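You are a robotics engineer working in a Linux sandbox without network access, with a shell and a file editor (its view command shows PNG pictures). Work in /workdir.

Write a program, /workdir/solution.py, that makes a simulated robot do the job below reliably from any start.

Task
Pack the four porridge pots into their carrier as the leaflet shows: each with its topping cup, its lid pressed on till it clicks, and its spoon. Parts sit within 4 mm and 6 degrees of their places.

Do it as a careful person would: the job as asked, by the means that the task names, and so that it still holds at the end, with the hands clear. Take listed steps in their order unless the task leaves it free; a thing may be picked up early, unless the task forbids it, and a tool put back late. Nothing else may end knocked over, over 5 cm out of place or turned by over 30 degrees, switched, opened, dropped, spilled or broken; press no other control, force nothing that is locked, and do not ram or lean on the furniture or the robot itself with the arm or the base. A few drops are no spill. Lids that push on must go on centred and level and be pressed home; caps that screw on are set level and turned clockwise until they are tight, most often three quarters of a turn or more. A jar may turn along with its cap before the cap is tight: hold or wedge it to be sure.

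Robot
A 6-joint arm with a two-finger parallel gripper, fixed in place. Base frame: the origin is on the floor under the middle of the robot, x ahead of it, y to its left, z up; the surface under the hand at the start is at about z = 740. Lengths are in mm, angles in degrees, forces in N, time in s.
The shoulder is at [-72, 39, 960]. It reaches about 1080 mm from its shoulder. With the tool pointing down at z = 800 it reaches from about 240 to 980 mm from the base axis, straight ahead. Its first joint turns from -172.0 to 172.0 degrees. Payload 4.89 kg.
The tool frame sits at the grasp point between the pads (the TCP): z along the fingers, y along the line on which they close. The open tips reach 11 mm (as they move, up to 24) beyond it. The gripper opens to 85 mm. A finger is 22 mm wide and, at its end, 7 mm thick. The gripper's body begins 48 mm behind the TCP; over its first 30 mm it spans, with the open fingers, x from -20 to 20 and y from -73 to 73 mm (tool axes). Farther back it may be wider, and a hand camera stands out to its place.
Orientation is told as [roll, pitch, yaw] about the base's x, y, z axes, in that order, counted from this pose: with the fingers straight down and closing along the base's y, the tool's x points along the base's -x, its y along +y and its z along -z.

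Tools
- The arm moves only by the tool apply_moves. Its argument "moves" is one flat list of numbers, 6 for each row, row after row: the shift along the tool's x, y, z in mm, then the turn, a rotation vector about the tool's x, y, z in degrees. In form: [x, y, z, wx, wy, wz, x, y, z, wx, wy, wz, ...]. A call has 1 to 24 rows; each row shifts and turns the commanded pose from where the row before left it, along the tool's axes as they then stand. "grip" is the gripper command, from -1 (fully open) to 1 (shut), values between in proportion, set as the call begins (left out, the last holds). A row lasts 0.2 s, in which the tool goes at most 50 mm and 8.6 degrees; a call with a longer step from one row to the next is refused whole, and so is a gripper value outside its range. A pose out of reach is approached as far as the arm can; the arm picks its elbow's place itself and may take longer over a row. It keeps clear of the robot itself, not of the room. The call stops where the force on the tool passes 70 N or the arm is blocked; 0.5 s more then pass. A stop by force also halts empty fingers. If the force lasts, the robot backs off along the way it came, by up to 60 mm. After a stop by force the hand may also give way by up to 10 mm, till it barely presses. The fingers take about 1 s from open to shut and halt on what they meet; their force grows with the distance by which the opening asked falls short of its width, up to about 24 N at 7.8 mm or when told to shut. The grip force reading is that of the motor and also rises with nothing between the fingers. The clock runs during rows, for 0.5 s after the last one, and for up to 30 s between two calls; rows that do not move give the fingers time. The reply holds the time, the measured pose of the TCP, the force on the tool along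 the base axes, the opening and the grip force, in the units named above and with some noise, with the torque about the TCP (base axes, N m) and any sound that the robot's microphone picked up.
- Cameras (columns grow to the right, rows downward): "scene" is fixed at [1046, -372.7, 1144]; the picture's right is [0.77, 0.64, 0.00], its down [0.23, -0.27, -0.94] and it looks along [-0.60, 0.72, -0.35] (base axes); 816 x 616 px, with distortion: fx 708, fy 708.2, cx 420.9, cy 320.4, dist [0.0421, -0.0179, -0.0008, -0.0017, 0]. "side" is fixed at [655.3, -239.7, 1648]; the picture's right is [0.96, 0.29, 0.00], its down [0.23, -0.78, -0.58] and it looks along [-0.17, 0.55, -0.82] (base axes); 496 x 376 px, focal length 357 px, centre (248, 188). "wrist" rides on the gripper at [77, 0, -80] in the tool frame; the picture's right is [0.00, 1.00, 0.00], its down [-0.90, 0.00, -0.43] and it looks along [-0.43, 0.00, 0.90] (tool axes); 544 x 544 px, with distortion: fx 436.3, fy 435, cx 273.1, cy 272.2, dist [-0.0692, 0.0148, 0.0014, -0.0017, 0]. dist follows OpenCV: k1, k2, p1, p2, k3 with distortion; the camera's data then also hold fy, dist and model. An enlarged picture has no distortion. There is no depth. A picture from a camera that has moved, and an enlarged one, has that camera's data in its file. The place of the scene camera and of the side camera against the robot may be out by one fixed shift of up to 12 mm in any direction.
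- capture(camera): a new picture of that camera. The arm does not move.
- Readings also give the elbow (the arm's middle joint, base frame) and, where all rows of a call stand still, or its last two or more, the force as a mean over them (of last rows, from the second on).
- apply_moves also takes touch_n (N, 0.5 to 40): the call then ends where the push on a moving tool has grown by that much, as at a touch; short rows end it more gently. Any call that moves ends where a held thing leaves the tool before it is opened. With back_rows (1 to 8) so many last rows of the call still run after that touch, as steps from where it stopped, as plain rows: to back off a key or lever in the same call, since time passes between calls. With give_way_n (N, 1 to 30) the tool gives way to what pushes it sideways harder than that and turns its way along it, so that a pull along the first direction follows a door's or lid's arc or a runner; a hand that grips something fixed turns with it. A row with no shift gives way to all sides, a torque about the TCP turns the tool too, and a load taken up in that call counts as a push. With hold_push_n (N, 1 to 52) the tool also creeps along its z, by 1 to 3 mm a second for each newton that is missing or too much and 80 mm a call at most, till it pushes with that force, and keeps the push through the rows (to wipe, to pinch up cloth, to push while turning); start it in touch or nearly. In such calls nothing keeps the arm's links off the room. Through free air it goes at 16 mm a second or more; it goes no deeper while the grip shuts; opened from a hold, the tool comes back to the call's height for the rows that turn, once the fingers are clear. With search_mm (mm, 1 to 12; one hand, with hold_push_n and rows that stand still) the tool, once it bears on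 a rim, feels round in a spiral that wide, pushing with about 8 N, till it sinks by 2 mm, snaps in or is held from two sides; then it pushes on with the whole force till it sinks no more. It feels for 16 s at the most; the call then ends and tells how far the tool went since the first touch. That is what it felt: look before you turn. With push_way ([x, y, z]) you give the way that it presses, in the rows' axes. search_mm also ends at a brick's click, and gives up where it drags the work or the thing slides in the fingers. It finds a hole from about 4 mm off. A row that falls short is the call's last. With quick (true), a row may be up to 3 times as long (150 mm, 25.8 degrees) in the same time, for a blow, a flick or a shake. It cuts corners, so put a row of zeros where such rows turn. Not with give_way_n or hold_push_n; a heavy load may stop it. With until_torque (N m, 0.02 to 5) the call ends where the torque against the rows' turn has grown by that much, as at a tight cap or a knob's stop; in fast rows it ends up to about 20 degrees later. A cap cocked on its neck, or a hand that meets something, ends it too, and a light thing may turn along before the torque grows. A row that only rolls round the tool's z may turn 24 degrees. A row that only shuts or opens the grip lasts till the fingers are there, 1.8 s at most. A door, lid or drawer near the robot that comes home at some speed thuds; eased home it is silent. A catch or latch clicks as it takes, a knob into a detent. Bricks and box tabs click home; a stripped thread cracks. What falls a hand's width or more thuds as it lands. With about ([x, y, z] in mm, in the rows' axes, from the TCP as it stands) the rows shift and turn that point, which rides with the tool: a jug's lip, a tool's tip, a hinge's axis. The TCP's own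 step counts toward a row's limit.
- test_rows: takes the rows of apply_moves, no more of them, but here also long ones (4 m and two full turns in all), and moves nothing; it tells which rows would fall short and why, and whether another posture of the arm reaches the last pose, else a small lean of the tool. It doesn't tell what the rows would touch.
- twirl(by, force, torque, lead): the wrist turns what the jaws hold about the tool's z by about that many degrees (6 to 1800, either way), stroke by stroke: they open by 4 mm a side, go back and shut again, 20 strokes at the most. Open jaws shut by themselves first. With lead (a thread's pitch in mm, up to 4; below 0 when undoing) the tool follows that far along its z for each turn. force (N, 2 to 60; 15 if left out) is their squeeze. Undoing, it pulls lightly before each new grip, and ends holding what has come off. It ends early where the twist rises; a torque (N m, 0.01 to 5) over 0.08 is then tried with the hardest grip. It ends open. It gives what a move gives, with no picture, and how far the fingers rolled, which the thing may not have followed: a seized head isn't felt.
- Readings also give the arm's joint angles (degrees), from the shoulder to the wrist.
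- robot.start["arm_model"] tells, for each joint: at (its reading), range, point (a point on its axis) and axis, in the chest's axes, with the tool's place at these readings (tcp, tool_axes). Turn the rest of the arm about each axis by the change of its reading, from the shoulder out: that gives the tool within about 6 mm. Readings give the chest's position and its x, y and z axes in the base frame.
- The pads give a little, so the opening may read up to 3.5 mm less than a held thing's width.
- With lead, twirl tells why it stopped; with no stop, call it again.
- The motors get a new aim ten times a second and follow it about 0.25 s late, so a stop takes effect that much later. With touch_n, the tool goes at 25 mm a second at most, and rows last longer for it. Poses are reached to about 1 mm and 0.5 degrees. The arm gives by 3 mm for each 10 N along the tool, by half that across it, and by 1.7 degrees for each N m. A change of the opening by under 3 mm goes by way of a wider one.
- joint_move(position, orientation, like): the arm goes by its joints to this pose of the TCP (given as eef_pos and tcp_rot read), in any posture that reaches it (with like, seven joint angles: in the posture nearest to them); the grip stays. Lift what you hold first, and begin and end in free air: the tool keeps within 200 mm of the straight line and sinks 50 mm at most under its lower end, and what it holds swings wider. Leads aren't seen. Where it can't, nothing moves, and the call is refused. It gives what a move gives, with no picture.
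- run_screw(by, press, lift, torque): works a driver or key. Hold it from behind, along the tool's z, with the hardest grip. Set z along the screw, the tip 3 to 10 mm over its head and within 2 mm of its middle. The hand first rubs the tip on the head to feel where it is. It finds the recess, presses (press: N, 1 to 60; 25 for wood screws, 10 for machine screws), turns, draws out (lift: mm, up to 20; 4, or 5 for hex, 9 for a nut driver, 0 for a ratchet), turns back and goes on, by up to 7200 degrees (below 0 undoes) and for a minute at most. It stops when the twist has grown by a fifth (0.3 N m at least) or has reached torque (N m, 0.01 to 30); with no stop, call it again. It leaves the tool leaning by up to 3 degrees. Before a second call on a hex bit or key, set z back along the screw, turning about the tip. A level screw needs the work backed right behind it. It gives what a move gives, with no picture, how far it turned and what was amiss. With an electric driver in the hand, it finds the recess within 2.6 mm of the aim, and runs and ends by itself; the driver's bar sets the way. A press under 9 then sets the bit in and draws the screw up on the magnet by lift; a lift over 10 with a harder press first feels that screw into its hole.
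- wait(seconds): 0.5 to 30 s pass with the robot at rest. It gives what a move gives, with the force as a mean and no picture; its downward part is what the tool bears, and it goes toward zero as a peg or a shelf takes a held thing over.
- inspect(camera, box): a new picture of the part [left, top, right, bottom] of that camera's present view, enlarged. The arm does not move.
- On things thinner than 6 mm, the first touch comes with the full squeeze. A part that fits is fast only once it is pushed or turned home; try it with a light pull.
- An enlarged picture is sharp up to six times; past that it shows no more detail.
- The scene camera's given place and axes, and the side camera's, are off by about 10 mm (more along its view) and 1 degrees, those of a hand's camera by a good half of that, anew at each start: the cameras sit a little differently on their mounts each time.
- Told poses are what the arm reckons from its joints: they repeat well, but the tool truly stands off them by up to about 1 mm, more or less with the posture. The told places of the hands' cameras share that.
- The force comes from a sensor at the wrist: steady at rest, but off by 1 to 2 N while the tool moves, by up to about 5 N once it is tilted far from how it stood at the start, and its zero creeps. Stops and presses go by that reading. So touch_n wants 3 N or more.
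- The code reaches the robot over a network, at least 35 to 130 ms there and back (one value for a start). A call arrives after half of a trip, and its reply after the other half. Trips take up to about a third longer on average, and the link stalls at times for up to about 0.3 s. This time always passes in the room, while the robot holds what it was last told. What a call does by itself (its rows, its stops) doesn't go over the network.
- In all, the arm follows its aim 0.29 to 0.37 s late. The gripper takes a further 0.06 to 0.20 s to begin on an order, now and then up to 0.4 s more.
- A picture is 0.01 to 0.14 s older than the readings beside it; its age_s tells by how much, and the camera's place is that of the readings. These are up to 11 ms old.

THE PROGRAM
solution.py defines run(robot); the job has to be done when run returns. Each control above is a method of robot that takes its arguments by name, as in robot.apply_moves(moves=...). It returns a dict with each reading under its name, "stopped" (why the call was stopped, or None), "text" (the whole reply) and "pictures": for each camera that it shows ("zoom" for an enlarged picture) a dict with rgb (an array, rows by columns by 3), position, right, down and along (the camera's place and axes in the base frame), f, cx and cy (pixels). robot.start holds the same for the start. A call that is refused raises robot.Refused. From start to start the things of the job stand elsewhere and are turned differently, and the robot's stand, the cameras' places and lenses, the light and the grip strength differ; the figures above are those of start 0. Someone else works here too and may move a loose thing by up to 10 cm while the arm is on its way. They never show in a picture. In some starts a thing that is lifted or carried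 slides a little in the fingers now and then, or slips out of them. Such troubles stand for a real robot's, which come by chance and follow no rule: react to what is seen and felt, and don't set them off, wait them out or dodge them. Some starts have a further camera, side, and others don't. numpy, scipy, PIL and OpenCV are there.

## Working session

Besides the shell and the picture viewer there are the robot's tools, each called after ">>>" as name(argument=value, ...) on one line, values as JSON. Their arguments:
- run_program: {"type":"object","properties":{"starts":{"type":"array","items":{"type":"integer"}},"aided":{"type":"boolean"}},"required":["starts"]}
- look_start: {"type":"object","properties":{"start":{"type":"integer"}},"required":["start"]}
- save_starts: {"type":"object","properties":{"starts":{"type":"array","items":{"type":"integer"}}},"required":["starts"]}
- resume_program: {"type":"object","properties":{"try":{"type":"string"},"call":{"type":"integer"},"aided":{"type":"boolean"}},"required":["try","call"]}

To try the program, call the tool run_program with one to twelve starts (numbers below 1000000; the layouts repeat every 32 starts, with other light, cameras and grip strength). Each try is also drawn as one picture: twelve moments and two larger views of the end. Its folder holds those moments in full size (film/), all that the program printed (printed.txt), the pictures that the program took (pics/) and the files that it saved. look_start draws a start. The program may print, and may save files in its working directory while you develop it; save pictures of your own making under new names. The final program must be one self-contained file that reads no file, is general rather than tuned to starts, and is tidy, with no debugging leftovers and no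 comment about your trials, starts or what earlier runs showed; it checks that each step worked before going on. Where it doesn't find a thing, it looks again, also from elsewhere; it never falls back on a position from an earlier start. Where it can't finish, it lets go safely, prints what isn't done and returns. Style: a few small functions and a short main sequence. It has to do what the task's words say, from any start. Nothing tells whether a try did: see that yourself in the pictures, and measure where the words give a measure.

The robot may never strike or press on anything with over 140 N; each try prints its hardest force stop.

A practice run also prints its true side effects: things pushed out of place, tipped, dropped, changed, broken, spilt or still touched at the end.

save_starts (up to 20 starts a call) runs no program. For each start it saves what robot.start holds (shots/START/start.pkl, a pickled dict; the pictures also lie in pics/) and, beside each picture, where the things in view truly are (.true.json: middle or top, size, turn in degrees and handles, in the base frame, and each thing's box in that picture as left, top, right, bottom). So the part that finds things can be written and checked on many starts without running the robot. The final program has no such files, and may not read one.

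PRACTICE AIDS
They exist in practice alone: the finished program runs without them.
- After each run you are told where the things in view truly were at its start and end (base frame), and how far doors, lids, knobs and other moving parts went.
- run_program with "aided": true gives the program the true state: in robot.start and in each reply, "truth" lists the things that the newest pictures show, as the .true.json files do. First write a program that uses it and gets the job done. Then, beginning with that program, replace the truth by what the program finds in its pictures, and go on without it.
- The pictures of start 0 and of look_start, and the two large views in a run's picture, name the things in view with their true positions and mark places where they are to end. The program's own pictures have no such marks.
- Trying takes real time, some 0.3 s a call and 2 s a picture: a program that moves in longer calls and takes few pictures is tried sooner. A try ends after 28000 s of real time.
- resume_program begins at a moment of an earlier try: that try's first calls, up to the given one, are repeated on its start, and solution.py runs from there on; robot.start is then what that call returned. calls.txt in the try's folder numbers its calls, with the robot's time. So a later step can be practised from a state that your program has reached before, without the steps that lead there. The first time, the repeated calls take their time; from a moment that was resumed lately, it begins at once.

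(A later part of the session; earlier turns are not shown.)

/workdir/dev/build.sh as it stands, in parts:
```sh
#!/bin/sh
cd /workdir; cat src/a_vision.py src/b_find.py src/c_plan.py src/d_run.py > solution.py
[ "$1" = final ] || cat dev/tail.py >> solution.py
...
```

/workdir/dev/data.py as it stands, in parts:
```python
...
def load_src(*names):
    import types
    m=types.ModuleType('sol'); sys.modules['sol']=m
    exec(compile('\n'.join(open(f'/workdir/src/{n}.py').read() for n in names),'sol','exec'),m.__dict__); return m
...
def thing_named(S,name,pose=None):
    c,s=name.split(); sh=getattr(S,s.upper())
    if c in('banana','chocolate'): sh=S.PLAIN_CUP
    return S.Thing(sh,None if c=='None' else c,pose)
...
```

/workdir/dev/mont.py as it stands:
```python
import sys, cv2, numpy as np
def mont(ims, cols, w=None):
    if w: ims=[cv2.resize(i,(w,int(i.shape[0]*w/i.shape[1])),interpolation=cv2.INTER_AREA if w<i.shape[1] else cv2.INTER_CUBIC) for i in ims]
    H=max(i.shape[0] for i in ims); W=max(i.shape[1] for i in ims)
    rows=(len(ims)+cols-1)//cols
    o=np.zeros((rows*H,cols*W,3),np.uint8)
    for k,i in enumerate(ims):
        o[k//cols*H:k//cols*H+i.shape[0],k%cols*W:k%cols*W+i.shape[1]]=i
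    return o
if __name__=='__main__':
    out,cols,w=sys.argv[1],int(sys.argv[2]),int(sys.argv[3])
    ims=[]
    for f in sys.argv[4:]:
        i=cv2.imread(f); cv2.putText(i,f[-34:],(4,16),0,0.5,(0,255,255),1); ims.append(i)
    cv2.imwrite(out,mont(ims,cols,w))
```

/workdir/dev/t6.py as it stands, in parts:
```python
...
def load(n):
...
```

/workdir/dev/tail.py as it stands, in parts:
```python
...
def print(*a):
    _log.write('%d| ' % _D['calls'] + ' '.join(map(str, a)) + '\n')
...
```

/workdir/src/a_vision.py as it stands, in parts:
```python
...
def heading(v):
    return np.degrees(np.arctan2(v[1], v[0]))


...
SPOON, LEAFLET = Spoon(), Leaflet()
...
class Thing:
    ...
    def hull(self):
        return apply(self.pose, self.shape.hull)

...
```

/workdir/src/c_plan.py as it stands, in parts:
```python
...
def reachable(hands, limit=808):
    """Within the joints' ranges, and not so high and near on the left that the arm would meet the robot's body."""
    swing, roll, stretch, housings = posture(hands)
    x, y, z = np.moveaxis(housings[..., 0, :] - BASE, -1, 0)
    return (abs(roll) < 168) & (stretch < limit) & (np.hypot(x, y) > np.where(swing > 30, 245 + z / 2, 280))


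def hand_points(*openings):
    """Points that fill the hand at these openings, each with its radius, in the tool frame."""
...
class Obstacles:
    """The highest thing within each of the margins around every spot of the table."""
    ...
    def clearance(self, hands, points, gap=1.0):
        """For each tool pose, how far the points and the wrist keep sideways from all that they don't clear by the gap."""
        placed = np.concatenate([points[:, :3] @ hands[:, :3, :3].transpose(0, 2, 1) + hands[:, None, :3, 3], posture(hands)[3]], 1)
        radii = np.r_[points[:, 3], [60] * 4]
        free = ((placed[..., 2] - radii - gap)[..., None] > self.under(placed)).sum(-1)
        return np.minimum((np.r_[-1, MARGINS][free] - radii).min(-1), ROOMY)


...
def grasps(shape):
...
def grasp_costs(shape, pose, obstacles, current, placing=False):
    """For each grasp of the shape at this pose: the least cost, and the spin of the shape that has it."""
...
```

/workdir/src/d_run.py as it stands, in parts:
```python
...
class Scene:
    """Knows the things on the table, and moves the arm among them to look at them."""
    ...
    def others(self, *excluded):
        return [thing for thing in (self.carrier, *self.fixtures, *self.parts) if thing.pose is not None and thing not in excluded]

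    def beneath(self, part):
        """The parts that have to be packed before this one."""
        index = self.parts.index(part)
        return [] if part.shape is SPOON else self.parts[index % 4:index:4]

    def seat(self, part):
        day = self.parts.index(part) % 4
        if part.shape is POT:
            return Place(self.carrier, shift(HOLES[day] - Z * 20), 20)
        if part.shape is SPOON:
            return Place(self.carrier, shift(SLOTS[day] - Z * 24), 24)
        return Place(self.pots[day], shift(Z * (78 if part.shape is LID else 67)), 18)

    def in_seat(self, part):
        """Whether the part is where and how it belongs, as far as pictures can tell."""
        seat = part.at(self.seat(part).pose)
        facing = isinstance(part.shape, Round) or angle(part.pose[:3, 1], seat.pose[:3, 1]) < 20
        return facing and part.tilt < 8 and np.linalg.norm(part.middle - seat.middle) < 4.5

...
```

```bash
cd /workdir && awk -F'|' '$1>=118 && $1<=185' runs/017_start7/log.txt | cut -c1-190
```

```text
118|    mv {'touch_n': 7} [508.1, 429.6, 832.6] F [1.3, -1.4, 5.5] w 56.2
118| lower True off [-0.2  0.  -0.4] cpu 0.1
119|    mv {'grip': -0.58} [508.0, 429.5, 832.6] F [-0.2, -2.4, -1.3] w 67.7
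121|    fit None carrier 1 0.56 by [ 0.1  0.  -0. ] 0.1 ERR [ 0.  -2.9  0.5] tilt 0/0
121|    fit green pot 1 0.75 by [-0.1 -0.4 -0.3] 0.2 ERR [-0.5 -2.3 -0.8] tilt 0/0
121| confirm green pot True off [-0.3 -0.4 -0.3] tilt 0.2 cpu 0.1
121| plan hazelnut cup lean 12 w 52 slant 11/12 roll -2/-51 stretch 431/637 to pot tilt 0 cpu 0.3
123|    fit hazelnut cup 4 0.79 by [ 0.4  0.1 -0.5] 1.2 ERR [-0.2 -1.1 -0.2] tilt 0/0
123|    fit hazelnut cup 1 0.84 by [ 0.1 -0.2  0.1] 0.3 ERR [-0.1 -1.2 -0.1] tilt 0/0
123| examine hazelnut cup 0.8 cpu 0.1
124|    mv {'touch_n': 5} [150.2, 582.4, 780.6] F [0.1, -0.5, -0.1] w 67.7
125|    fit hazelnut cup 5 0.79 by [ 0.2 -0.1  0.1] 0.2 ERR [-0.1 -1.4  0.2] tilt 0/0
125|    fit hazelnut cup 1 0.79 by [ 0.1 -0.2  0.1] 0.3 ERR [-0.  -1.6  0.3] tilt 0/0
125| examine hazelnut cup 0.3 cpu 0.1
126|    mv {'grip': 1.0} [150.1, 582.4, 780.7] F [-0.2, -0.9, -0.5] w 51.4
128|    mv {} [592.2, 580.7, 934.6] F [-0.1, -0.1, -0.3] w 0.0 stopped in row 19: the held thing left the tool; the commanded pose is now the measured one
129| SETBACK the hazelnut cup slipped out of the fingers
129| Setback: the hazelnut cup slipped out of the fingers.
129| plan hazelnut cup lean 0 w 52 slant 1/0 roll -46/-49 stretch 715/681 to pot tilt 0 cpu 0.2
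131|    fit hazelnut cup 1 0.11 by [ 0.6 -4.7 -0.4] 4.8 ERR [120.8  -3.2 153.6] tilt 5/0
131|    fit hazelnut cup 1 0.10 by [ 0.2 -0.2 -0.1] 0.0 ERR [121.   -3.4 153.5] tilt 5/0
131| examine hazelnut cup inf cpu 0.1
137| spot hazelnut cup [471.2 581.3 754.6] tilt 0 ERR [-0.8 -1.7  0.6] tilt 0/0 cpu 0.3
137| plan hazelnut cup lean 0 w 52 slant 0/0 roll -76/-79 stretch 602/681 to pot tilt 0 cpu 0.2
139|    fit hazelnut cup 4 0.84 by [ 0.3  0.1 -0.2] 0.6 ERR [-0.5 -1.6  0.4] tilt 1/0
139|    fit hazelnut cup 1 0.86 by [ 0.2  0.1 -0. ] 0.3 ERR [-0.3 -1.5  0.4] tilt 0/0
139| examine hazelnut cup 0.8 cpu 0.1
140|    mv {'touch_n': 5} [471.5, 580.7, 780.9] F [-0.7, -0.5, 0.3] w 68.5
141|    fit hazelnut cup 5 0.85 by [ 0.1  0.  -0. ] 0.3 ERR [-0.4 -1.5  0.2] tilt 0/0
141|    fit hazelnut cup 1 0.84 by [0.2 0.  0. ] 0.4 ERR [-0.2 -1.5  0.2] tilt 0/0
141| examine hazelnut cup 0.3 cpu 0.1
142|    mv {'grip': 1.0} [471.5, 580.7, 781.2] F [-0.6, -0.1, 0.6] w 51.1
145|    fit hazelnut cup 1 0.74 by [-0.2 -0.4  0.3] 0.3 ERR [ 0.  -1.9  0.5] tilt 1/1
145|    fit None carrier 1 0.58 by [0.2 0.8 0. ] 0.1 ERR [ 0.2 -2.1  0.5] tilt 0/0
145|    fit red pot 1 0.79 by [-0.1 -0.   0. ] 0.0 ERR [-0.4 -1.5 -0.4] tilt 0/0
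147|    mv {'touch_n': 5} [600.5, 559.1, 884.9] F [0.1, 0.1, 0.2] w 51.1
148|    fit hazelnut cup 1 0.73 by [ 0.1 -0.2  0.4] 0.3 ERR [ 0.2 -1.9  0.5] tilt 0/0
148|    fit None carrier 1 0.56 by [0.3 0.  0. ] 0.1 ERR [ 0.5 -2.1  0.5] tilt 0/0
148|    fit red pot 1 0.73 by [ 0.   0.2 -0. ] 0.0 ERR [-0.2 -1.3 -0.4] tilt 0/0
149|    mv {'touch_n': 5} [600.4, 560.0, 881.9] F [-0.6, -0.2, 0.1] w 51.1
150|    mv {'touch_n': 7} [599.8, 560.2, 861.2] F [-0.5, 0.4, -0.2] w 51.1
151| lower True off [0.5 0.3 0.7] cpu 0.2
152|    mv {'grip': -0.46} [599.9, 560.3, 861.2] F [-0.3, 0.0, -0.5] w 62.2
154|    fit None carrier 1 0.64 by [-0.2  0.1  0. ] 0.1 ERR [ 0.3 -2.   0.5] tilt 0/0
154|    fit red pot 1 0.66 by [ 0.  -0.1  0. ] 0.0 ERR [-0.3 -1.4 -0.4] tilt 0/0
154|    fit hazelnut cup 1 0.81 by [-0.7  0.4  0.1] 0.3 ERR [ 0.2 -1.7  0.1] tilt 0/0
154| confirm hazelnut cup True off [-0.6  0.6  0.1] tilt 0.5 cpu 0.1
154| plan chocolate cup lean 0 w 52 slant 2/0 roll -111/-70 stretch 501/607 to pot tilt 0 cpu 0.4
156|    fit chocolate cup 4 0.77 by [0.6 0.5 0.8] 2.4 ERR [-1.  -1.7 -0.3] tilt 0/0
156|    fit chocolate cup 1 0.84 by [0.1 0.1 0. ] 0.2 ERR [-0.9 -1.6 -0.3] tilt 0/0
156| examine chocolate cup 2.5 cpu 0.1
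157|    mv {'touch_n': 5} [570.0, 319.3, 781.1] F [-0.5, 0.2, 0.2] w 68.1
158|    fit chocolate cup 5 0.72 by [-0.1  0.4 -0.1] 0.7 ERR [-0.9 -1.5 -0. ] tilt 1/0
158|    fit chocolate cup 1 0.57 by [0.1 0.2 0.1] 0.7 ERR [-0.9 -1.3  0.1] tilt 0/0
158| examine chocolate cup 0.6 cpu 0.1
159|    mv {'grip': 1.0} [570.0, 319.3, 781.3] F [-0.5, 0.2, 0.1] w 51.1
161|    mv {} [547.5, 521.9, 920.3] F [-0.3, -0.1, -0.2] w 10.7 stopped in row 13: the held thing left the tool; the commanded pose is now the measured one
162| SETBACK the chocolate cup slipped out of the fingers
162| Setback: the chocolate cup slipped out of the fingers.
162| plan chocolate cup lean 0 w 52 slant 1/0 roll -68/-70 stretch 636/607 to pot tilt 0 cpu 0.3
164|    fit chocolate cup 1 0.16 by [ 0.5  0.2 -2.6] 2.0 ERR [-51.1 -39.9  56.8] tilt 3/0
164|    fit chocolate cup 1 0.15 by [-0.  -0.1 -0.1] 0.0 ERR [-51.1 -39.9  56.7] tilt 3/0
164| examine chocolate cup inf cpu 0.1
170| spot chocolate cup [451.7 584.8 762.6] tilt 70 ERR [-0.3 -1.2 -0.4] tilt 70/69 cpu 8.2
170| plan chocolate cup lean 24 w 52 slant 46/24 roll 11/-51 stretch 466/683 to pot tilt 0 cpu 0.2
172|    fit chocolate cup 4 0.79 by [ 0.1 -0.3  0.1] 0.3 ERR [-0.2 -1.5 -0.3] tilt 70/69
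172|    fit chocolate cup 1 0.81 by [ 0.2 -0.  -0. ] 0.0 ERR [ 0.  -1.5 -0.4] tilt 70/69
172| examine chocolate cup 0.4 cpu 0.1
173|    mv {'touch_n': 5} [433.2, 576.4, 777.6] F [1.2, -5.5, -0.4] w 68.5
174|    fit chocolate cup 5 0.77 by [-0.  0. -0.] 0.2 ERR [-0.2 -1.4 -0.3] tilt 70/69
174|    fit chocolate cup 1 0.53 by [ 0.   0.1 -0. ] 0.2 ERR [-0.2 -1.4 -0.3] tilt 69/69
174| examine chocolate cup 0.1 cpu 0.1
175|    mv {'touch_n': 5} [432.5, 575.1, 777.6] F [1.1, -5.0, -0.8] w 68.5
176|    mv {'grip': 1.0} [432.3, 575.1, 778.5] F [1.0, -4.9, -0.6] w 51.1
179|    fit chocolate cup 1 0.66 by [-0.6 -0.1 -0.4] 1.0 ERR [ 0.2 -1.3  0.3] tilt 1/1
179|    fit None carrier 1 0.71 by [-0.2  0.4  0. ] 0.0 ERR [ 0.1 -1.6  0.5] tilt 0/0
179|    fit yellow pot 1 0.81 by [ 0.1  0.1 -0. ] 0.0 ERR [ 0.2 -1.3 -0.1] tilt 0/0
181|    mv {'touch_n': 5} [554.6, 505.3, 885.8] F [0.4, 0.8, 0.6] w 51.1
182|    fit chocolate cup 1 0.72 by [-0.1  0.2 -0.5] 0.7 ERR [ 0.4 -1.6 -0. ] tilt 0/1
182|    fit None carrier 1 0.70 by [ 0.3 -0.   0. ] 0.0 ERR [ 0.4 -1.7  0.5] tilt 0/0
182|    fit yellow pot 1 0.70 by [-0.2 -0.2  0. ] 0.0 ERR [ 0.3 -1.5 -0.1] tilt 0/0
183|    mv {'touch_n': 5} [554.8, 504.5, 882.1] F [0.2, 0.6, 0.2] w 51.1
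184|    mv {'touch_n': 7} [555.1, 505.4, 860.9] F [0.2, 1.0, 6.4] w 51.1
184| lower True off [ 0.6 -0.8 -0.2] cpu 0.2
185|    mv {'grip': -0.46} [555.1, 505.4, 860.9] F [0.0, 1.2, 0.5] w 62.2
```

```bash
cd /workdir && cat >> dev/data.py <<'E'
class FakeArm:
    def __init__(s,hand): s.hand=hand; s.load=None; s.opening=85
def scene_at(S,folder,n):
    """the Scene of a dev run as it was at the last look at or before call n"""
    looks=pickle.load(open(f'{folder}/looks.pkl','rb')); l=[l for l in looks if l['n']<=n][-1]
    sc=S.Scene(FakeArm(l['hand']))
    g=cv2.imread(f'{folder}/ground.png',0)[::-1]; g=np.repeat(np.repeat(g,2,0),2,1)
    sc.ground=np.where(g>200,3000,740).astype(np.int16)
    names={str(p):p for p in sc.parts}
    for name,pose in l['things']:
        if name in names: names[name].pose=pose
        elif name=='None carrier': sc.carrier.pose=pose
        else: sc.fixtures.append(thing_named(S,name,pose))
    sc.named=names; sc.packed=[p for p in sc.parts if p.pose is not None and sc.in_seat(p)]
    return sc
ALL=('a_vision','b_find','c_plan','d_run')
E
cat > dev/t15.py <<'E'
from data import *
S=load_src(*ALL); np.set_printoptions(suppress=True,precision=1,linewidth=200)
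for f,n,name in (('017_start1',242,'red spoon'),('017_start1',276,'blue spoon'),('017_start2',344,'yellow spoon'),('017_start9',283,'yellow spoon')):
    sc=scene_at(S,'/workdir/runs/'+f,n); part=sc.named[name]
    ob=S.Obstacles(sc.ground,sc.others(part))
    takes,_=S.grasp_costs(part.shape,part.pose,ob,sc.arm.hand)
    puts,_=S.grasp_costs(part.shape,sc.seat(part).pose,ob,sc.arm.hand,True)
    print(f,name,part.middle,part.tilt); print(takes[:12]); print(puts[:12])
    g=S.grasps(S.SPOON)[0]; h=(part.pose@g.tool)[None]; P=S.hand_points(g.width,g.opening)
    print('room',ob.clearance(h,P),'reach',S.reachable(h))
    for t in sc.fixtures: print('  ',t,t.middle,S.heading(t.pose[:3,0]).round(1), t.hull[:,2].max().round(1))
E
cd dev && python3 t15.py
```

```text
017_start1 red spoon [297.1 642.1 804.5] 0.5141713772246735
[11.4 11.8 16.5 17.1 16.8 17.1 21.9 22.4 22.3 22.6  inf  inf]
[inf inf inf inf inf inf inf inf inf inf inf inf]
room [14.] reach [ True]
   None leaflet [757.8 785.4 874.3] -38.5 1003.5
   None tray [340.7 774.1 743.8] -39.2 750.5
   None tray [340.8 773.2 745.8] -39.4 751.8
   None tray [812.8 326.7 744.6] -46.8 750.2
   None tray [811.6 326.  745.9] -46.5 752.3
   None holder [297.1 641.7 760. ] -38.7 770.1
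   None holder [219.9 705.8 760. ] -39.0 770.1
   None holder [683.3 274.5 760. ] -48.8 770.1
   None holder [752.4 201.8 760. ] -50.6 770.1
017_start1 blue spoon [752.1 201.6 804.5] 0.45989614330729944
[11.3 11.9 16.5 17.2 16.6 17.3 21.8 22.6 22.1 22.8  inf 34.6]
[inf inf inf inf inf inf inf inf inf inf inf inf]
room [14.] reach [ True]
   None leaflet [757.8 785.4 874.3] -38.5 1003.5
   None tray [340.7 774.1 743.8] -39.2 750.5
   None tray [340.8 773.2 745.8] -39.4 751.8
   None tray [812.8 326.7 744.6] -46.8 750.2
   None tray [811.6 326.  745.9] -46.5 752.3
   None holder [297.1 641.7 760. ] -38.7 770.1
   None holder [219.9 705.8 760. ] -39.0 770.1
   None holder [683.3 274.5 760. ] -48.8 770.1
   None holder [752.4 201.8 760. ] -50.6 770.1
017_start2 yellow spoon [152.2 725.3 804.5] 0.40817653160298667
[11.9 11.2 17.1 16.6 17.4 16.6 22.5 21.9 22.9 22.   inf 34.6]
[inf inf inf inf inf inf inf inf inf inf inf inf]
room [14.] reach [ True]
   None leaflet [751.  750.2 874.3] -46.9 1003.5
   None tray [285.3 765.4 745.7] -51.7 751.7
   None tray [285.4 765.2 745.9] -51.7 752.2
   None tray [727.5 342.8 745.2] -44.9 750.6
   None tray [727.8 343.  744.4] -45.0 751.5
   None holder [214.3 647.5 760. ] -51.8 770.1
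   None holder [152.5 725.2 760. ] -52.2 770.1
   None holder [600.8 286.7 760. ] -44.9 770.0
   None holder [670.9 215.8 760. ] -46.4 770.2
017_start9 yellow spoon [177.  570.6 804.5] 0.06962104506488839
[12.1 10.9 17.4 16.2 17.5 16.4 22.7 21.5 23.  21.9 30.7 38.6]
[inf inf inf inf inf inf inf inf inf inf inf inf]
room [14.] reach [ True]
   None leaflet [681.9 636.1 874.3] -47.2 1003.5
   None tray [304.  626.2 744.9] -44.9 750.1
   None tray [303.9 626.2 745. ] -44.9 750.2
   None tray [728.2 202.1 745.4] -45.0 751.1
   None tray [728.8 202.1 744.8] -45.0 751.1
   None holder [247.7 499.8 760. ] -43.6 770.0
   None holder [177.  570.7 760. ] -45.3 770.0
   None holder [601.9 146.2 760. ] -47.2 770.1
   None holder [672.9  75.4 760. ] -46.8 770.1
```

```bash
cd /workdir && grep -n -A42 "^def grasps" src_v1/c_plan.py; grep -n -B2 -A22 "def plan" src_v1/d_run.py; grep -n -A8 "def finger_boxes" src_v1/a_vision.py; grep -h "plan .*spoon" runs/014_start*/log.txt | cut -c1-120 | head -30
```

```text
149:def grasps(shape):
150-    def family(height, beyond, width, opening, leans, cost=0, spins=(0,)):
151-        return [Grasp(shift(Z * height) @ turn(Z * spin) @ turn(Y * lean) @ DOWN @ shift(Z * (beyond - tip_length(width))),
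152-                      width, opening, cost + abs(lean) / 2) for lean in leans for spin in spins]
153-    slight = (0, -12, 12, -24, 24, -35, 35)
154-    if shape is POT:
155-        return (family(76.5, 15, 57.3, 72, slight)
156-                + family(44, 14, 52, 72, (-45, 45, -60, 60, -90, 90, -115, 115, -130, 130), 10))
157-    if shape is LID:
158-        return family(12, 7, 58.3, 72, slight[:5]) + family(13, 3, 58.3, 72, slight, 15)
159-    if shape is SPOON:
160-        return family(91, 10, 6.5, 28, slight[:5], spins=(0, 180))
161-    return family(23, 3, 52, 68, slight)
162-
163-
164-def grasp_costs(shape, pose, obstacles, current, placing):
165-    """For each grasp of the shape at this pose: the least cost, and the tool pose that has it."""
166-    spins = np.array([turn(Z * spin) for spin in (range(0, 360, 10) if isinstance(shape, Round) else [0])])
167-    found = []
168-    for grasp in grasps(shape):
169-        hands = pose @ spins @ grasp.tool
170-        slant = np.degrees(np.arccos(np.clip(-hands[:, 2, 2], -1, 1)))
171-        stations = [hands, hands @ shift(Z * -35), hands @ shift(Z * -APPROACH)]
172-        usable = (slant < 66) & np.all([reachable(h) for h in (*stations, shift(Z * 90) @ hands)], 0)
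173-        costs = np.full(len(hands), np.inf)
174-        if usable.any():
175-            points = hand_points(grasp.width, grasp.width + 8 if placing else grasp.opening)
176-            room = np.min([obstacles.clearance(h[usable], points) for h in stations], 0)
177-            _, roll, stretch, _ = posture(hands[usable])
178-            costs[usable] = (np.where(room < 0, np.inf, 80 / (1 + np.maximum(room, 0) / 2)) + slant[usable] / 5
179-                             + abs(roll - posture(current)[1]) / 60 + np.maximum(abs(roll) - 140, 0) / 3
180-                             + np.maximum(stretch - 780, 0) / 2)
181-        found.append((costs.min(), hands[costs.argmin()]))
182-    return found
258-                   for spot in spots for by in (0, -45, 45, -90, 90)], False
259-
260:    def plan(self, part):
261-        """The grasp, the tool's poses for taking the part and for putting it down, and whether that packs it."""
262-        ways, current = grasps(part.shape), self.arm.hand
263-        obstacles = Obstacles(self.ground, self.others(part))
264-        takes = grasp_costs(part.shape, part.pose, obstacles, current, False)
265-        for poses, final in self.goals(part):
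266-            around = Obstacles(self.ground, self.others(*self.column(part)[:3] if final else [], part))
267-            options = [(grasp.cost + take[0] + put[0], grasp, take[1], put[1]) for pose in poses
268-                       for grasp, take, put in zip(ways, takes, grasp_costs(part.shape, pose, around, current, True))
269-                       if not final or grasp.tool[2, 2] < -0.8]
270-            cost, *best = min(options, key=lambda option: option[0], default=(np.inf,))
271-            if cost < np.inf:
272-                return *best, final
273-        raise Setback(f"the {part} can't be reached")
274-
275-    # ------------------------------------------------------------ handling
276-
277-    def take(self, part):
278-        """Grip the part and lift it; tells the pose it is meant for and whether that is its seat."""
279-        arm = self.arm
280-        for _ in range(4):
281-            grasp, hand, put, final = self.plan(part)
282-            tool = inverse(part.pose) @ hand
221:def finger_boxes(opening):
222-    """Tip, finger and knuckle of either finger, as opposite corners in the tool frame."""
223-    tip, half = tip_length(opening), opening / 2
224-    return [((-x, side * half, tip - back), (x, side * (half + y), tip - front))
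225-            for side in (-1, 1) for x, y, front, back in ((11, 8, 0, 7), (11, 14, 7, 38), (19, 31, 38, 62))]
226-
227-
228-# ---------------------------------------------------------------- pictures
229-
248| plan red spoon lean 0 w 6 slant 0/0 roll 97/-18 stretch 588 final True
266| plan yellow spoon lean 0 w 6 slant 0/0 roll 106/-16 stretch 626 final True
283| plan green spoon lean 0 w 6 slant 0/0 roll 61/-15 stretch 585 final True
291| plan green spoon lean 0 w 6 slant 0/0 roll -14/-15 stretch 772 final True
299| plan blue spoon lean 12 w 6 slant 12/12 roll 57/-14 stretch 600 final True
359| plan red spoon lean 0 w 6 slant 0/0 roll -71/-83 stretch 486 final True
376| plan yellow spoon lean 0 w 6 slant 0/0 roll -61/-91 stretch 546 final True
394| plan green spoon lean 0 w 6 slant 0/0 roll -124/-98 stretch 414 final True
411| plan blue spoon lean 0 w 6 slant 0/0 roll -132/-106 stretch 457 final True
333| plan red spoon lean 0 w 6 slant 0/0 roll 116/15 stretch 568 final True
351| plan yellow spoon lean 0 w 6 slant 0/0 roll 123/13 stretch 634 final True
369| plan green spoon lean 0 w 6 slant 0/0 roll 61/12 stretch 516 final True
385| plan blue spoon lean 0 w 6 slant 0/0 roll 53/10 stretch 552 final True
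231| plan red spoon lean 0 w 6 slant 0/0 roll -64/-78 stretch 622 final True
248| plan yellow spoon lean 0 w 6 slant 0/0 roll -57/-84 stretch 684 final True
265| plan green spoon lean 0 w 6 slant 0/0 roll -107/-90 stretch 470 final True
282| plan blue spoon lean 0 w 6 slant 0/0 roll -117/-97 stretch 485 final True
231| plan red spoon lean 0 w 6 slant 0/0 roll -72/-85 stretch 527 final True
249| plan yellow spoon lean 0 w 6 slant 0/0 roll -65/-92 stretch 582 final True
266| plan green spoon lean 0 w 6 slant 0/0 roll -122/-99 stretch 469 final True
284| plan blue spoon lean 0 w 6 slant 0/0 roll -130/-106 stretch 507 final True
261| plan red spoon lean 0 w 6 slant 0/0 roll -76/-15 stretch 518 final True
278| plan yellow spoon lean 0 w 6 slant 0/0 roll -64/-16 stretch 570 final True
295| plan green spoon lean 0 w 6 slant 0/0 roll -125/-18 stretch 485 final True
312| plan blue spoon lean 0 w 6 slant 0/0 roll -132/-21 stretch 531 final True
236| plan red spoon lean 0 w 6 slant 0/0 roll -63/-81 stretch 584 final True
253| plan yellow spoon lean 0 w 6 slant 0/0 roll -56/-87 stretch 650 final True
270| plan green spoon lean 0 w 6 slant 0/0 roll -111/-94 stretch 445 final True
287| plan blue spoon lean 0 w 6 slant 0/0 roll -120/-101 stretch 468 final True
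226| plan red spoon lean 0 w 6 slant 0/0 roll 99/-14 stretch 439 final True
```

```bash
cd /workdir && python3 - <<'E'
s=open('src/d_run.py').read()
s=s.replace("""        return [] if part.shape is SPOON else self.parts[index % 4:index:4]""","""        return self.parts[index % 4:index:4]""")
open('src/d_run.py','w').write(s)
E
awk -F'|' '$1>=240 && $1<=290' runs/017_start2/log.txt | cut -c1-170; echo; awk -F'|' '$1>=305 && $1<=352' runs/017_start9/log.txt | cut -c1-170
```

```text
240|    fit yellow lid 1 0.79 by [ 0.4 -1.   1.3] 1.2 ERR [ 0.2 -0.7  0.2] tilt 1/1
240|    fit None carrier 1 0.67 by [-0.1 -0.1  0. ] 0.0 ERR [-0.3 -1.   0.5] tilt 0/0
240|    fit yellow pot 1 0.15 by [-0.3  0.4 -0. ] 0.0 ERR [-0.3  0.2  0. ] tilt 0/0
242|    mv {} [485.4, 466.6, 1035.6] F [-0.4, -0.1, -0.4] w 58.3
247| search_carrier [549.9 537.1 756.5] cpu 0.9
249|    fit yellow lid 1 0.80 by [ 0.3 -0.   0.4] 0.1 ERR [ 0.4 -0.2  0.5] tilt 0/1
249|    fit None carrier 1 0.67 by [ 0.2 -0.1 -0. ] 0.0 ERR [ 0.  -0.9  0.5] tilt 0/0
249|    fit yellow pot 1 0.17 by [ 0.2 -0.1  0. ] 0.0 ERR [ 0.5 -0.3  0. ] tilt 0/0
251|    mv {} [486.4, 467.0, 1036.1] F [0.3, 0.3, -0.1] w 58.3
252| search_carrier [549.7 536.9 756.5] cpu 0.3
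254|    mv {} [476.8, 535.9, 901.9] F [0.3, 0.0, -0.5] w 58.3
255|    fit yellow lid 1 0.79 by [-0.6 -0.   0.2] 0.2 ERR [ 0.1 -0.   1.3] tilt 0/1
255|    fit None carrier 1 0.67 by [-0.2  0.1  0. ] 0.1 ERR [-0.5 -1.   0.5] tilt 0/0
255|    fit yellow pot 1 0.15 by [ 0.1  0.4 -0. ] 0.0 ERR [-0.1  0.1  0. ] tilt 0/0
257|    mv {} [486.0, 466.0, 1035.5] F [0.2, -0.2, -1.0] w 58.3
262| search_carrier [549.9 536.8 756.5] cpu 0.8
262| SETBACK the place for the yellow lid wasn't seen clearly
262| Setback: the place for the yellow lid wasn't seen clearly.
264|    fit yellow lid 1 0.78 by [-0.1 -0.2 -1.4] 0.4 ERR [-0.2 -0.1  0.3] tilt 18/18
266|    mv {'touch_n': 5} [783.6, 508.9, 798.2] F [0.6, -0.3, -0.8] w 58.3
267|    fit yellow lid 1 0.77 by [ 0.2 -0.   0.3] 0.3 ERR [ 0.3 -0.8  0.5] tilt 18/18
268|    mv {'touch_n': 5} [783.5, 509.8, 794.2] F [0.6, -0.8, -0.7] w 58.3
269|    mv {'touch_n': 4} [783.3, 508.6, 772.6] F [0.8, -0.5, 0.4] w 58.3
270| lower True off [0.2 1.  1.6] cpu 0.1
271|    mv {'grip': -0.63} [783.3, 508.6, 772.7] F [0.8, -0.2, -0.6] w 69.5
272| plan yellow lid lean 24 w 58 slant 7/24 roll -24/-132 stretch 750/650 to pot tilt 0 cpu 0.3
274|    fit yellow lid 1 0.82 by [-0.7 -0.1  0.2] 1.1 ERR [-0.8 -1.2  1. ] tilt 19/19
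274|    fit yellow lid 1 0.82 by [ 0.  0. -0.] 0.0 ERR [-0.7 -1.2  1. ] tilt 19/19
274| examine yellow lid 1.9 cpu 0.1
275|    mv {'touch_n': 5} [785.5, 504.1, 773.1] F [0.2, -0.4, -0.1] w 72.4
276|    fit yellow lid 2 0.81 by [-0.2 -0.4  0.6] 0.3 ERR [-0.4 -0.9  0.1] tilt 18/19
276|    fit yellow lid 1 0.71 by [ 0.  -0.1  0. ] 0.1 ERR [-0.4 -1.   0.1] tilt 18/19
276| examine yellow lid 0.4 cpu 0.1
277|    mv {'grip': 1.0} [785.5, 504.1, 773.3] F [0.3, -0.4, 0.4] w 59.2
281|    fit yellow lid 1 0.53 by [-1.  -0.6 -0.4] 1.8 ERR [-0.4 -0.1 -0.9] tilt 2/0
281|    fit None carrier 1 0.61 by [0. 0. 0.] 0.1 ERR [-0.1 -1.2  0.5] tilt 0/0
281|    fit yellow pot 1 0.72 by [-0.  -0.2  0. ] 0.0 ERR [ 0.2 -0.6  0. ] tilt 0/0
283|    mv {'touch_n': 5} [514.5, 535.0, 880.1] F [-0.9, 0.0, -0.1] w 59.2
284|    fit yellow lid 1 0.54 by [-0.2  0.1 -0.2] 0.5 ERR [-1.2  0.2 -1.2] tilt 1/1
284|    fit None carrier 1 0.65 by [-0.4  0.1  0. ] 0.0 ERR [-0.4 -1.1  0.5] tilt 0/0
284|    fit yellow pot 1 0.73 by [0.3 0.1 0. ] 0.0 ERR [ 0.1 -0.4  0. ] tilt 0/0
285|    mv {'touch_n': 5} [514.5, 534.9, 877.0] F [-0.8, 0.1, 0.3] w 59.2
286|    mv {'touch_n': 7} [515.2, 534.4, 854.5] F [-1.3, -0.2, 1.0] w 59.2 heard: snap
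287| lower True off [-0.3 -0.3 -0.9] cpu 0.2
288|    mv {'grip': -0.65} [515.3, 534.4, 854.5] F [-1.1, -0.6, 0.4] w 70.0
290|    fit None carrier 1 0.65 by [0.2 0.2 0. ] 0.0 ERR [-0.2 -0.9  0.5] tilt 0/0
290|    fit yellow pot 1 0.69 by [ 0.1 -0.   0. ] 0.0 ERR [ 0.3 -0.3  0. ] tilt 0/0
290|    fit yellow lid 1 0.65 by [ 0.3 -0.   0.1] 0.5 ERR [ 0.3 -0.3  0.3] tilt 0/0
290| confirm yellow lid True off [ 0.  -0.2  0.1] tilt 0.4 cpu 0.1
290| plan green lid lean 0 w 58 slant 0/0 roll -131/-134 stretch 772/671 to pot tilt 0 cpu 0.3

305|    mv {'touch_n': 5} [667.8, 80.2, 854.2] F [2.8, 0.5, 0.2] w 28.1
306|    mv {'grip': 1.0} [667.8, 80.2, 854.2] F [3.0, 0.4, -0.1] w 6.5
309|    fit blue spoon 1 0.76 by [0.3 0.6 0.3] 1.7 ERR [0.7 0.1 0. ] tilt 1/0
309|    fit None carrier 1 0.34 by [-0.  -0.1 -0. ] 0.1 ERR [0.6 0.2 0.5] tilt 0/0
315| search_carrier [451.6 423.5 756.5] cpu 0.7
317|    fit blue spoon 1 0.76 by [-0.2  0.4  0.2] 0.2 ERR [ 0.5 -0.2  1.1] tilt 0/2
317|    fit None carrier 1 0.37 by [ 0.2  0.  -0. ] 0.2 ERR [0.8 0.5 0.5] tilt 0/0
323| search_carrier [451.6 423.4 756.5] cpu 0.7
325|    fit blue spoon 1 0.76 by [ 0.1 -0.5 -0.1] 0.2 ERR [ 0.9 -0.7  1. ] tilt 0/2
325|    fit None carrier 1 0.37 by [ 0.1 -0.3 -0. ] 0.1 ERR [0.7 0.2 0.5] tilt 0/0
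331| search_carrier [451.6 423.5 756.5] cpu 0.6
331| SETBACK the place for the blue spoon wasn't seen clearly
331| Setback: the place for the blue spoon wasn't seen clearly.
334|    fit blue spoon 1 0.70 by [-0.2  0.5 -0.4] 0.6 ERR [ 0.1 -0.5  0.1] tilt 0/2
336|    mv {'touch_n': 5} [668.0, 80.0, 881.1] F [2.5, 0.9, 0.1] w 6.5
337|    fit blue spoon 1 0.67 by [ 0.2 -0.4  0.5] 1.0 ERR [ 0.2 -0.5  0.8] tilt 1/2
338|    mv {'touch_n': 5} [667.9, 80.7, 877.4] F [2.4, 0.9, 0.2] w 6.5
339|    mv {'touch_n': 4} [668.2, 81.1, 854.1] F [2.7, 0.4, 1.0] w 6.5
340| lower True off [0.7 0.3 0.4] cpu 0.1
341|    mv {'grip': 0.68} [668.2, 81.1, 854.1] F [2.6, 0.2, 0.4] w 13.9
342| plan blue spoon lean 0 w 6 slant 1/0 roll 41/-9 stretch 521/594 to carrier tilt 0 cpu 0.2
344|    fit blue spoon 1 0.52 by [-5.3 -2.9  0. ] 0.7 ERR [-3.  -1.2  0.9] tilt 1/4
344|    fit blue spoon 1 0.52 by [ 0.1 -0.   0.1] 0.2 ERR [-2.9 -1.3  1. ] tilt 1/4
344| examine blue spoon 6.7 cpu 0.1
344| plan blue spoon lean 0 w 6 slant 1/0 roll 40/-9 stretch 513/594 to carrier tilt 0 cpu 0.2
346|    fit blue spoon 2 0.51 by [-0.2  0.3 -0. ] 0.3 ERR [-3.1 -1.   0.5] tilt 1/4
346|    fit blue spoon 1 0.42 by [0.3 0.4 0. ] 0.6 ERR [-2.8 -0.6  0.6] tilt 1/4
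346| examine blue spoon 0.5 cpu 0.1
347|    mv {'touch_n': 5} [667.5, 73.1, 855.4] F [-0.4, 0.2, 0.5] w 28.1
348|    fit blue spoon 3 0.56 by [2.3 0.5 0.1] 2.8 ERR [-0.8 -0.5  0.6] tilt 3/4
348|    fit blue spoon 1 0.50 by [-0.   0.1  0.1] 0.2 ERR [-0.8 -0.4  0.7] tilt 3/4
348| examine blue spoon 4.9 cpu 0.1
349| SETBACK the blue spoon wasn't between the fingers
349| Setback: the blue spoon wasn't between the fingers.
349| plan blue spoon lean 0 w 6 slant 3/0 roll 39/-9 stretch 502/594 to carrier tilt 0 cpu 0.2
351|    fit blue spoon 4 0.57 by [0.1 0.1 0. ] 0.4 ERR [-0.7 -0.4  0.6] tilt 3/4
351|    fit blue spoon 1 0.52 by [-0.1  0.1 -0. ] 0.1 ERR [-0.8 -0.3  0.5] tilt 3/4
351| examine blue spoon 0.3 cpu 0.1
352|    mv {'touch_n': 5} [668.1, 72.6, 855.6] F [-0.4, 0.3, 0.2] w 28.1
```

```bash
cd /workdir && python3 dev/mont.py view/a.png 2 800 runs/017_start2/o240.jpg runs/017_start9/o309.jpg runs/017_start9/o344.jpg runs/017_start2/o281.jpg
```

```text
(no output)
```

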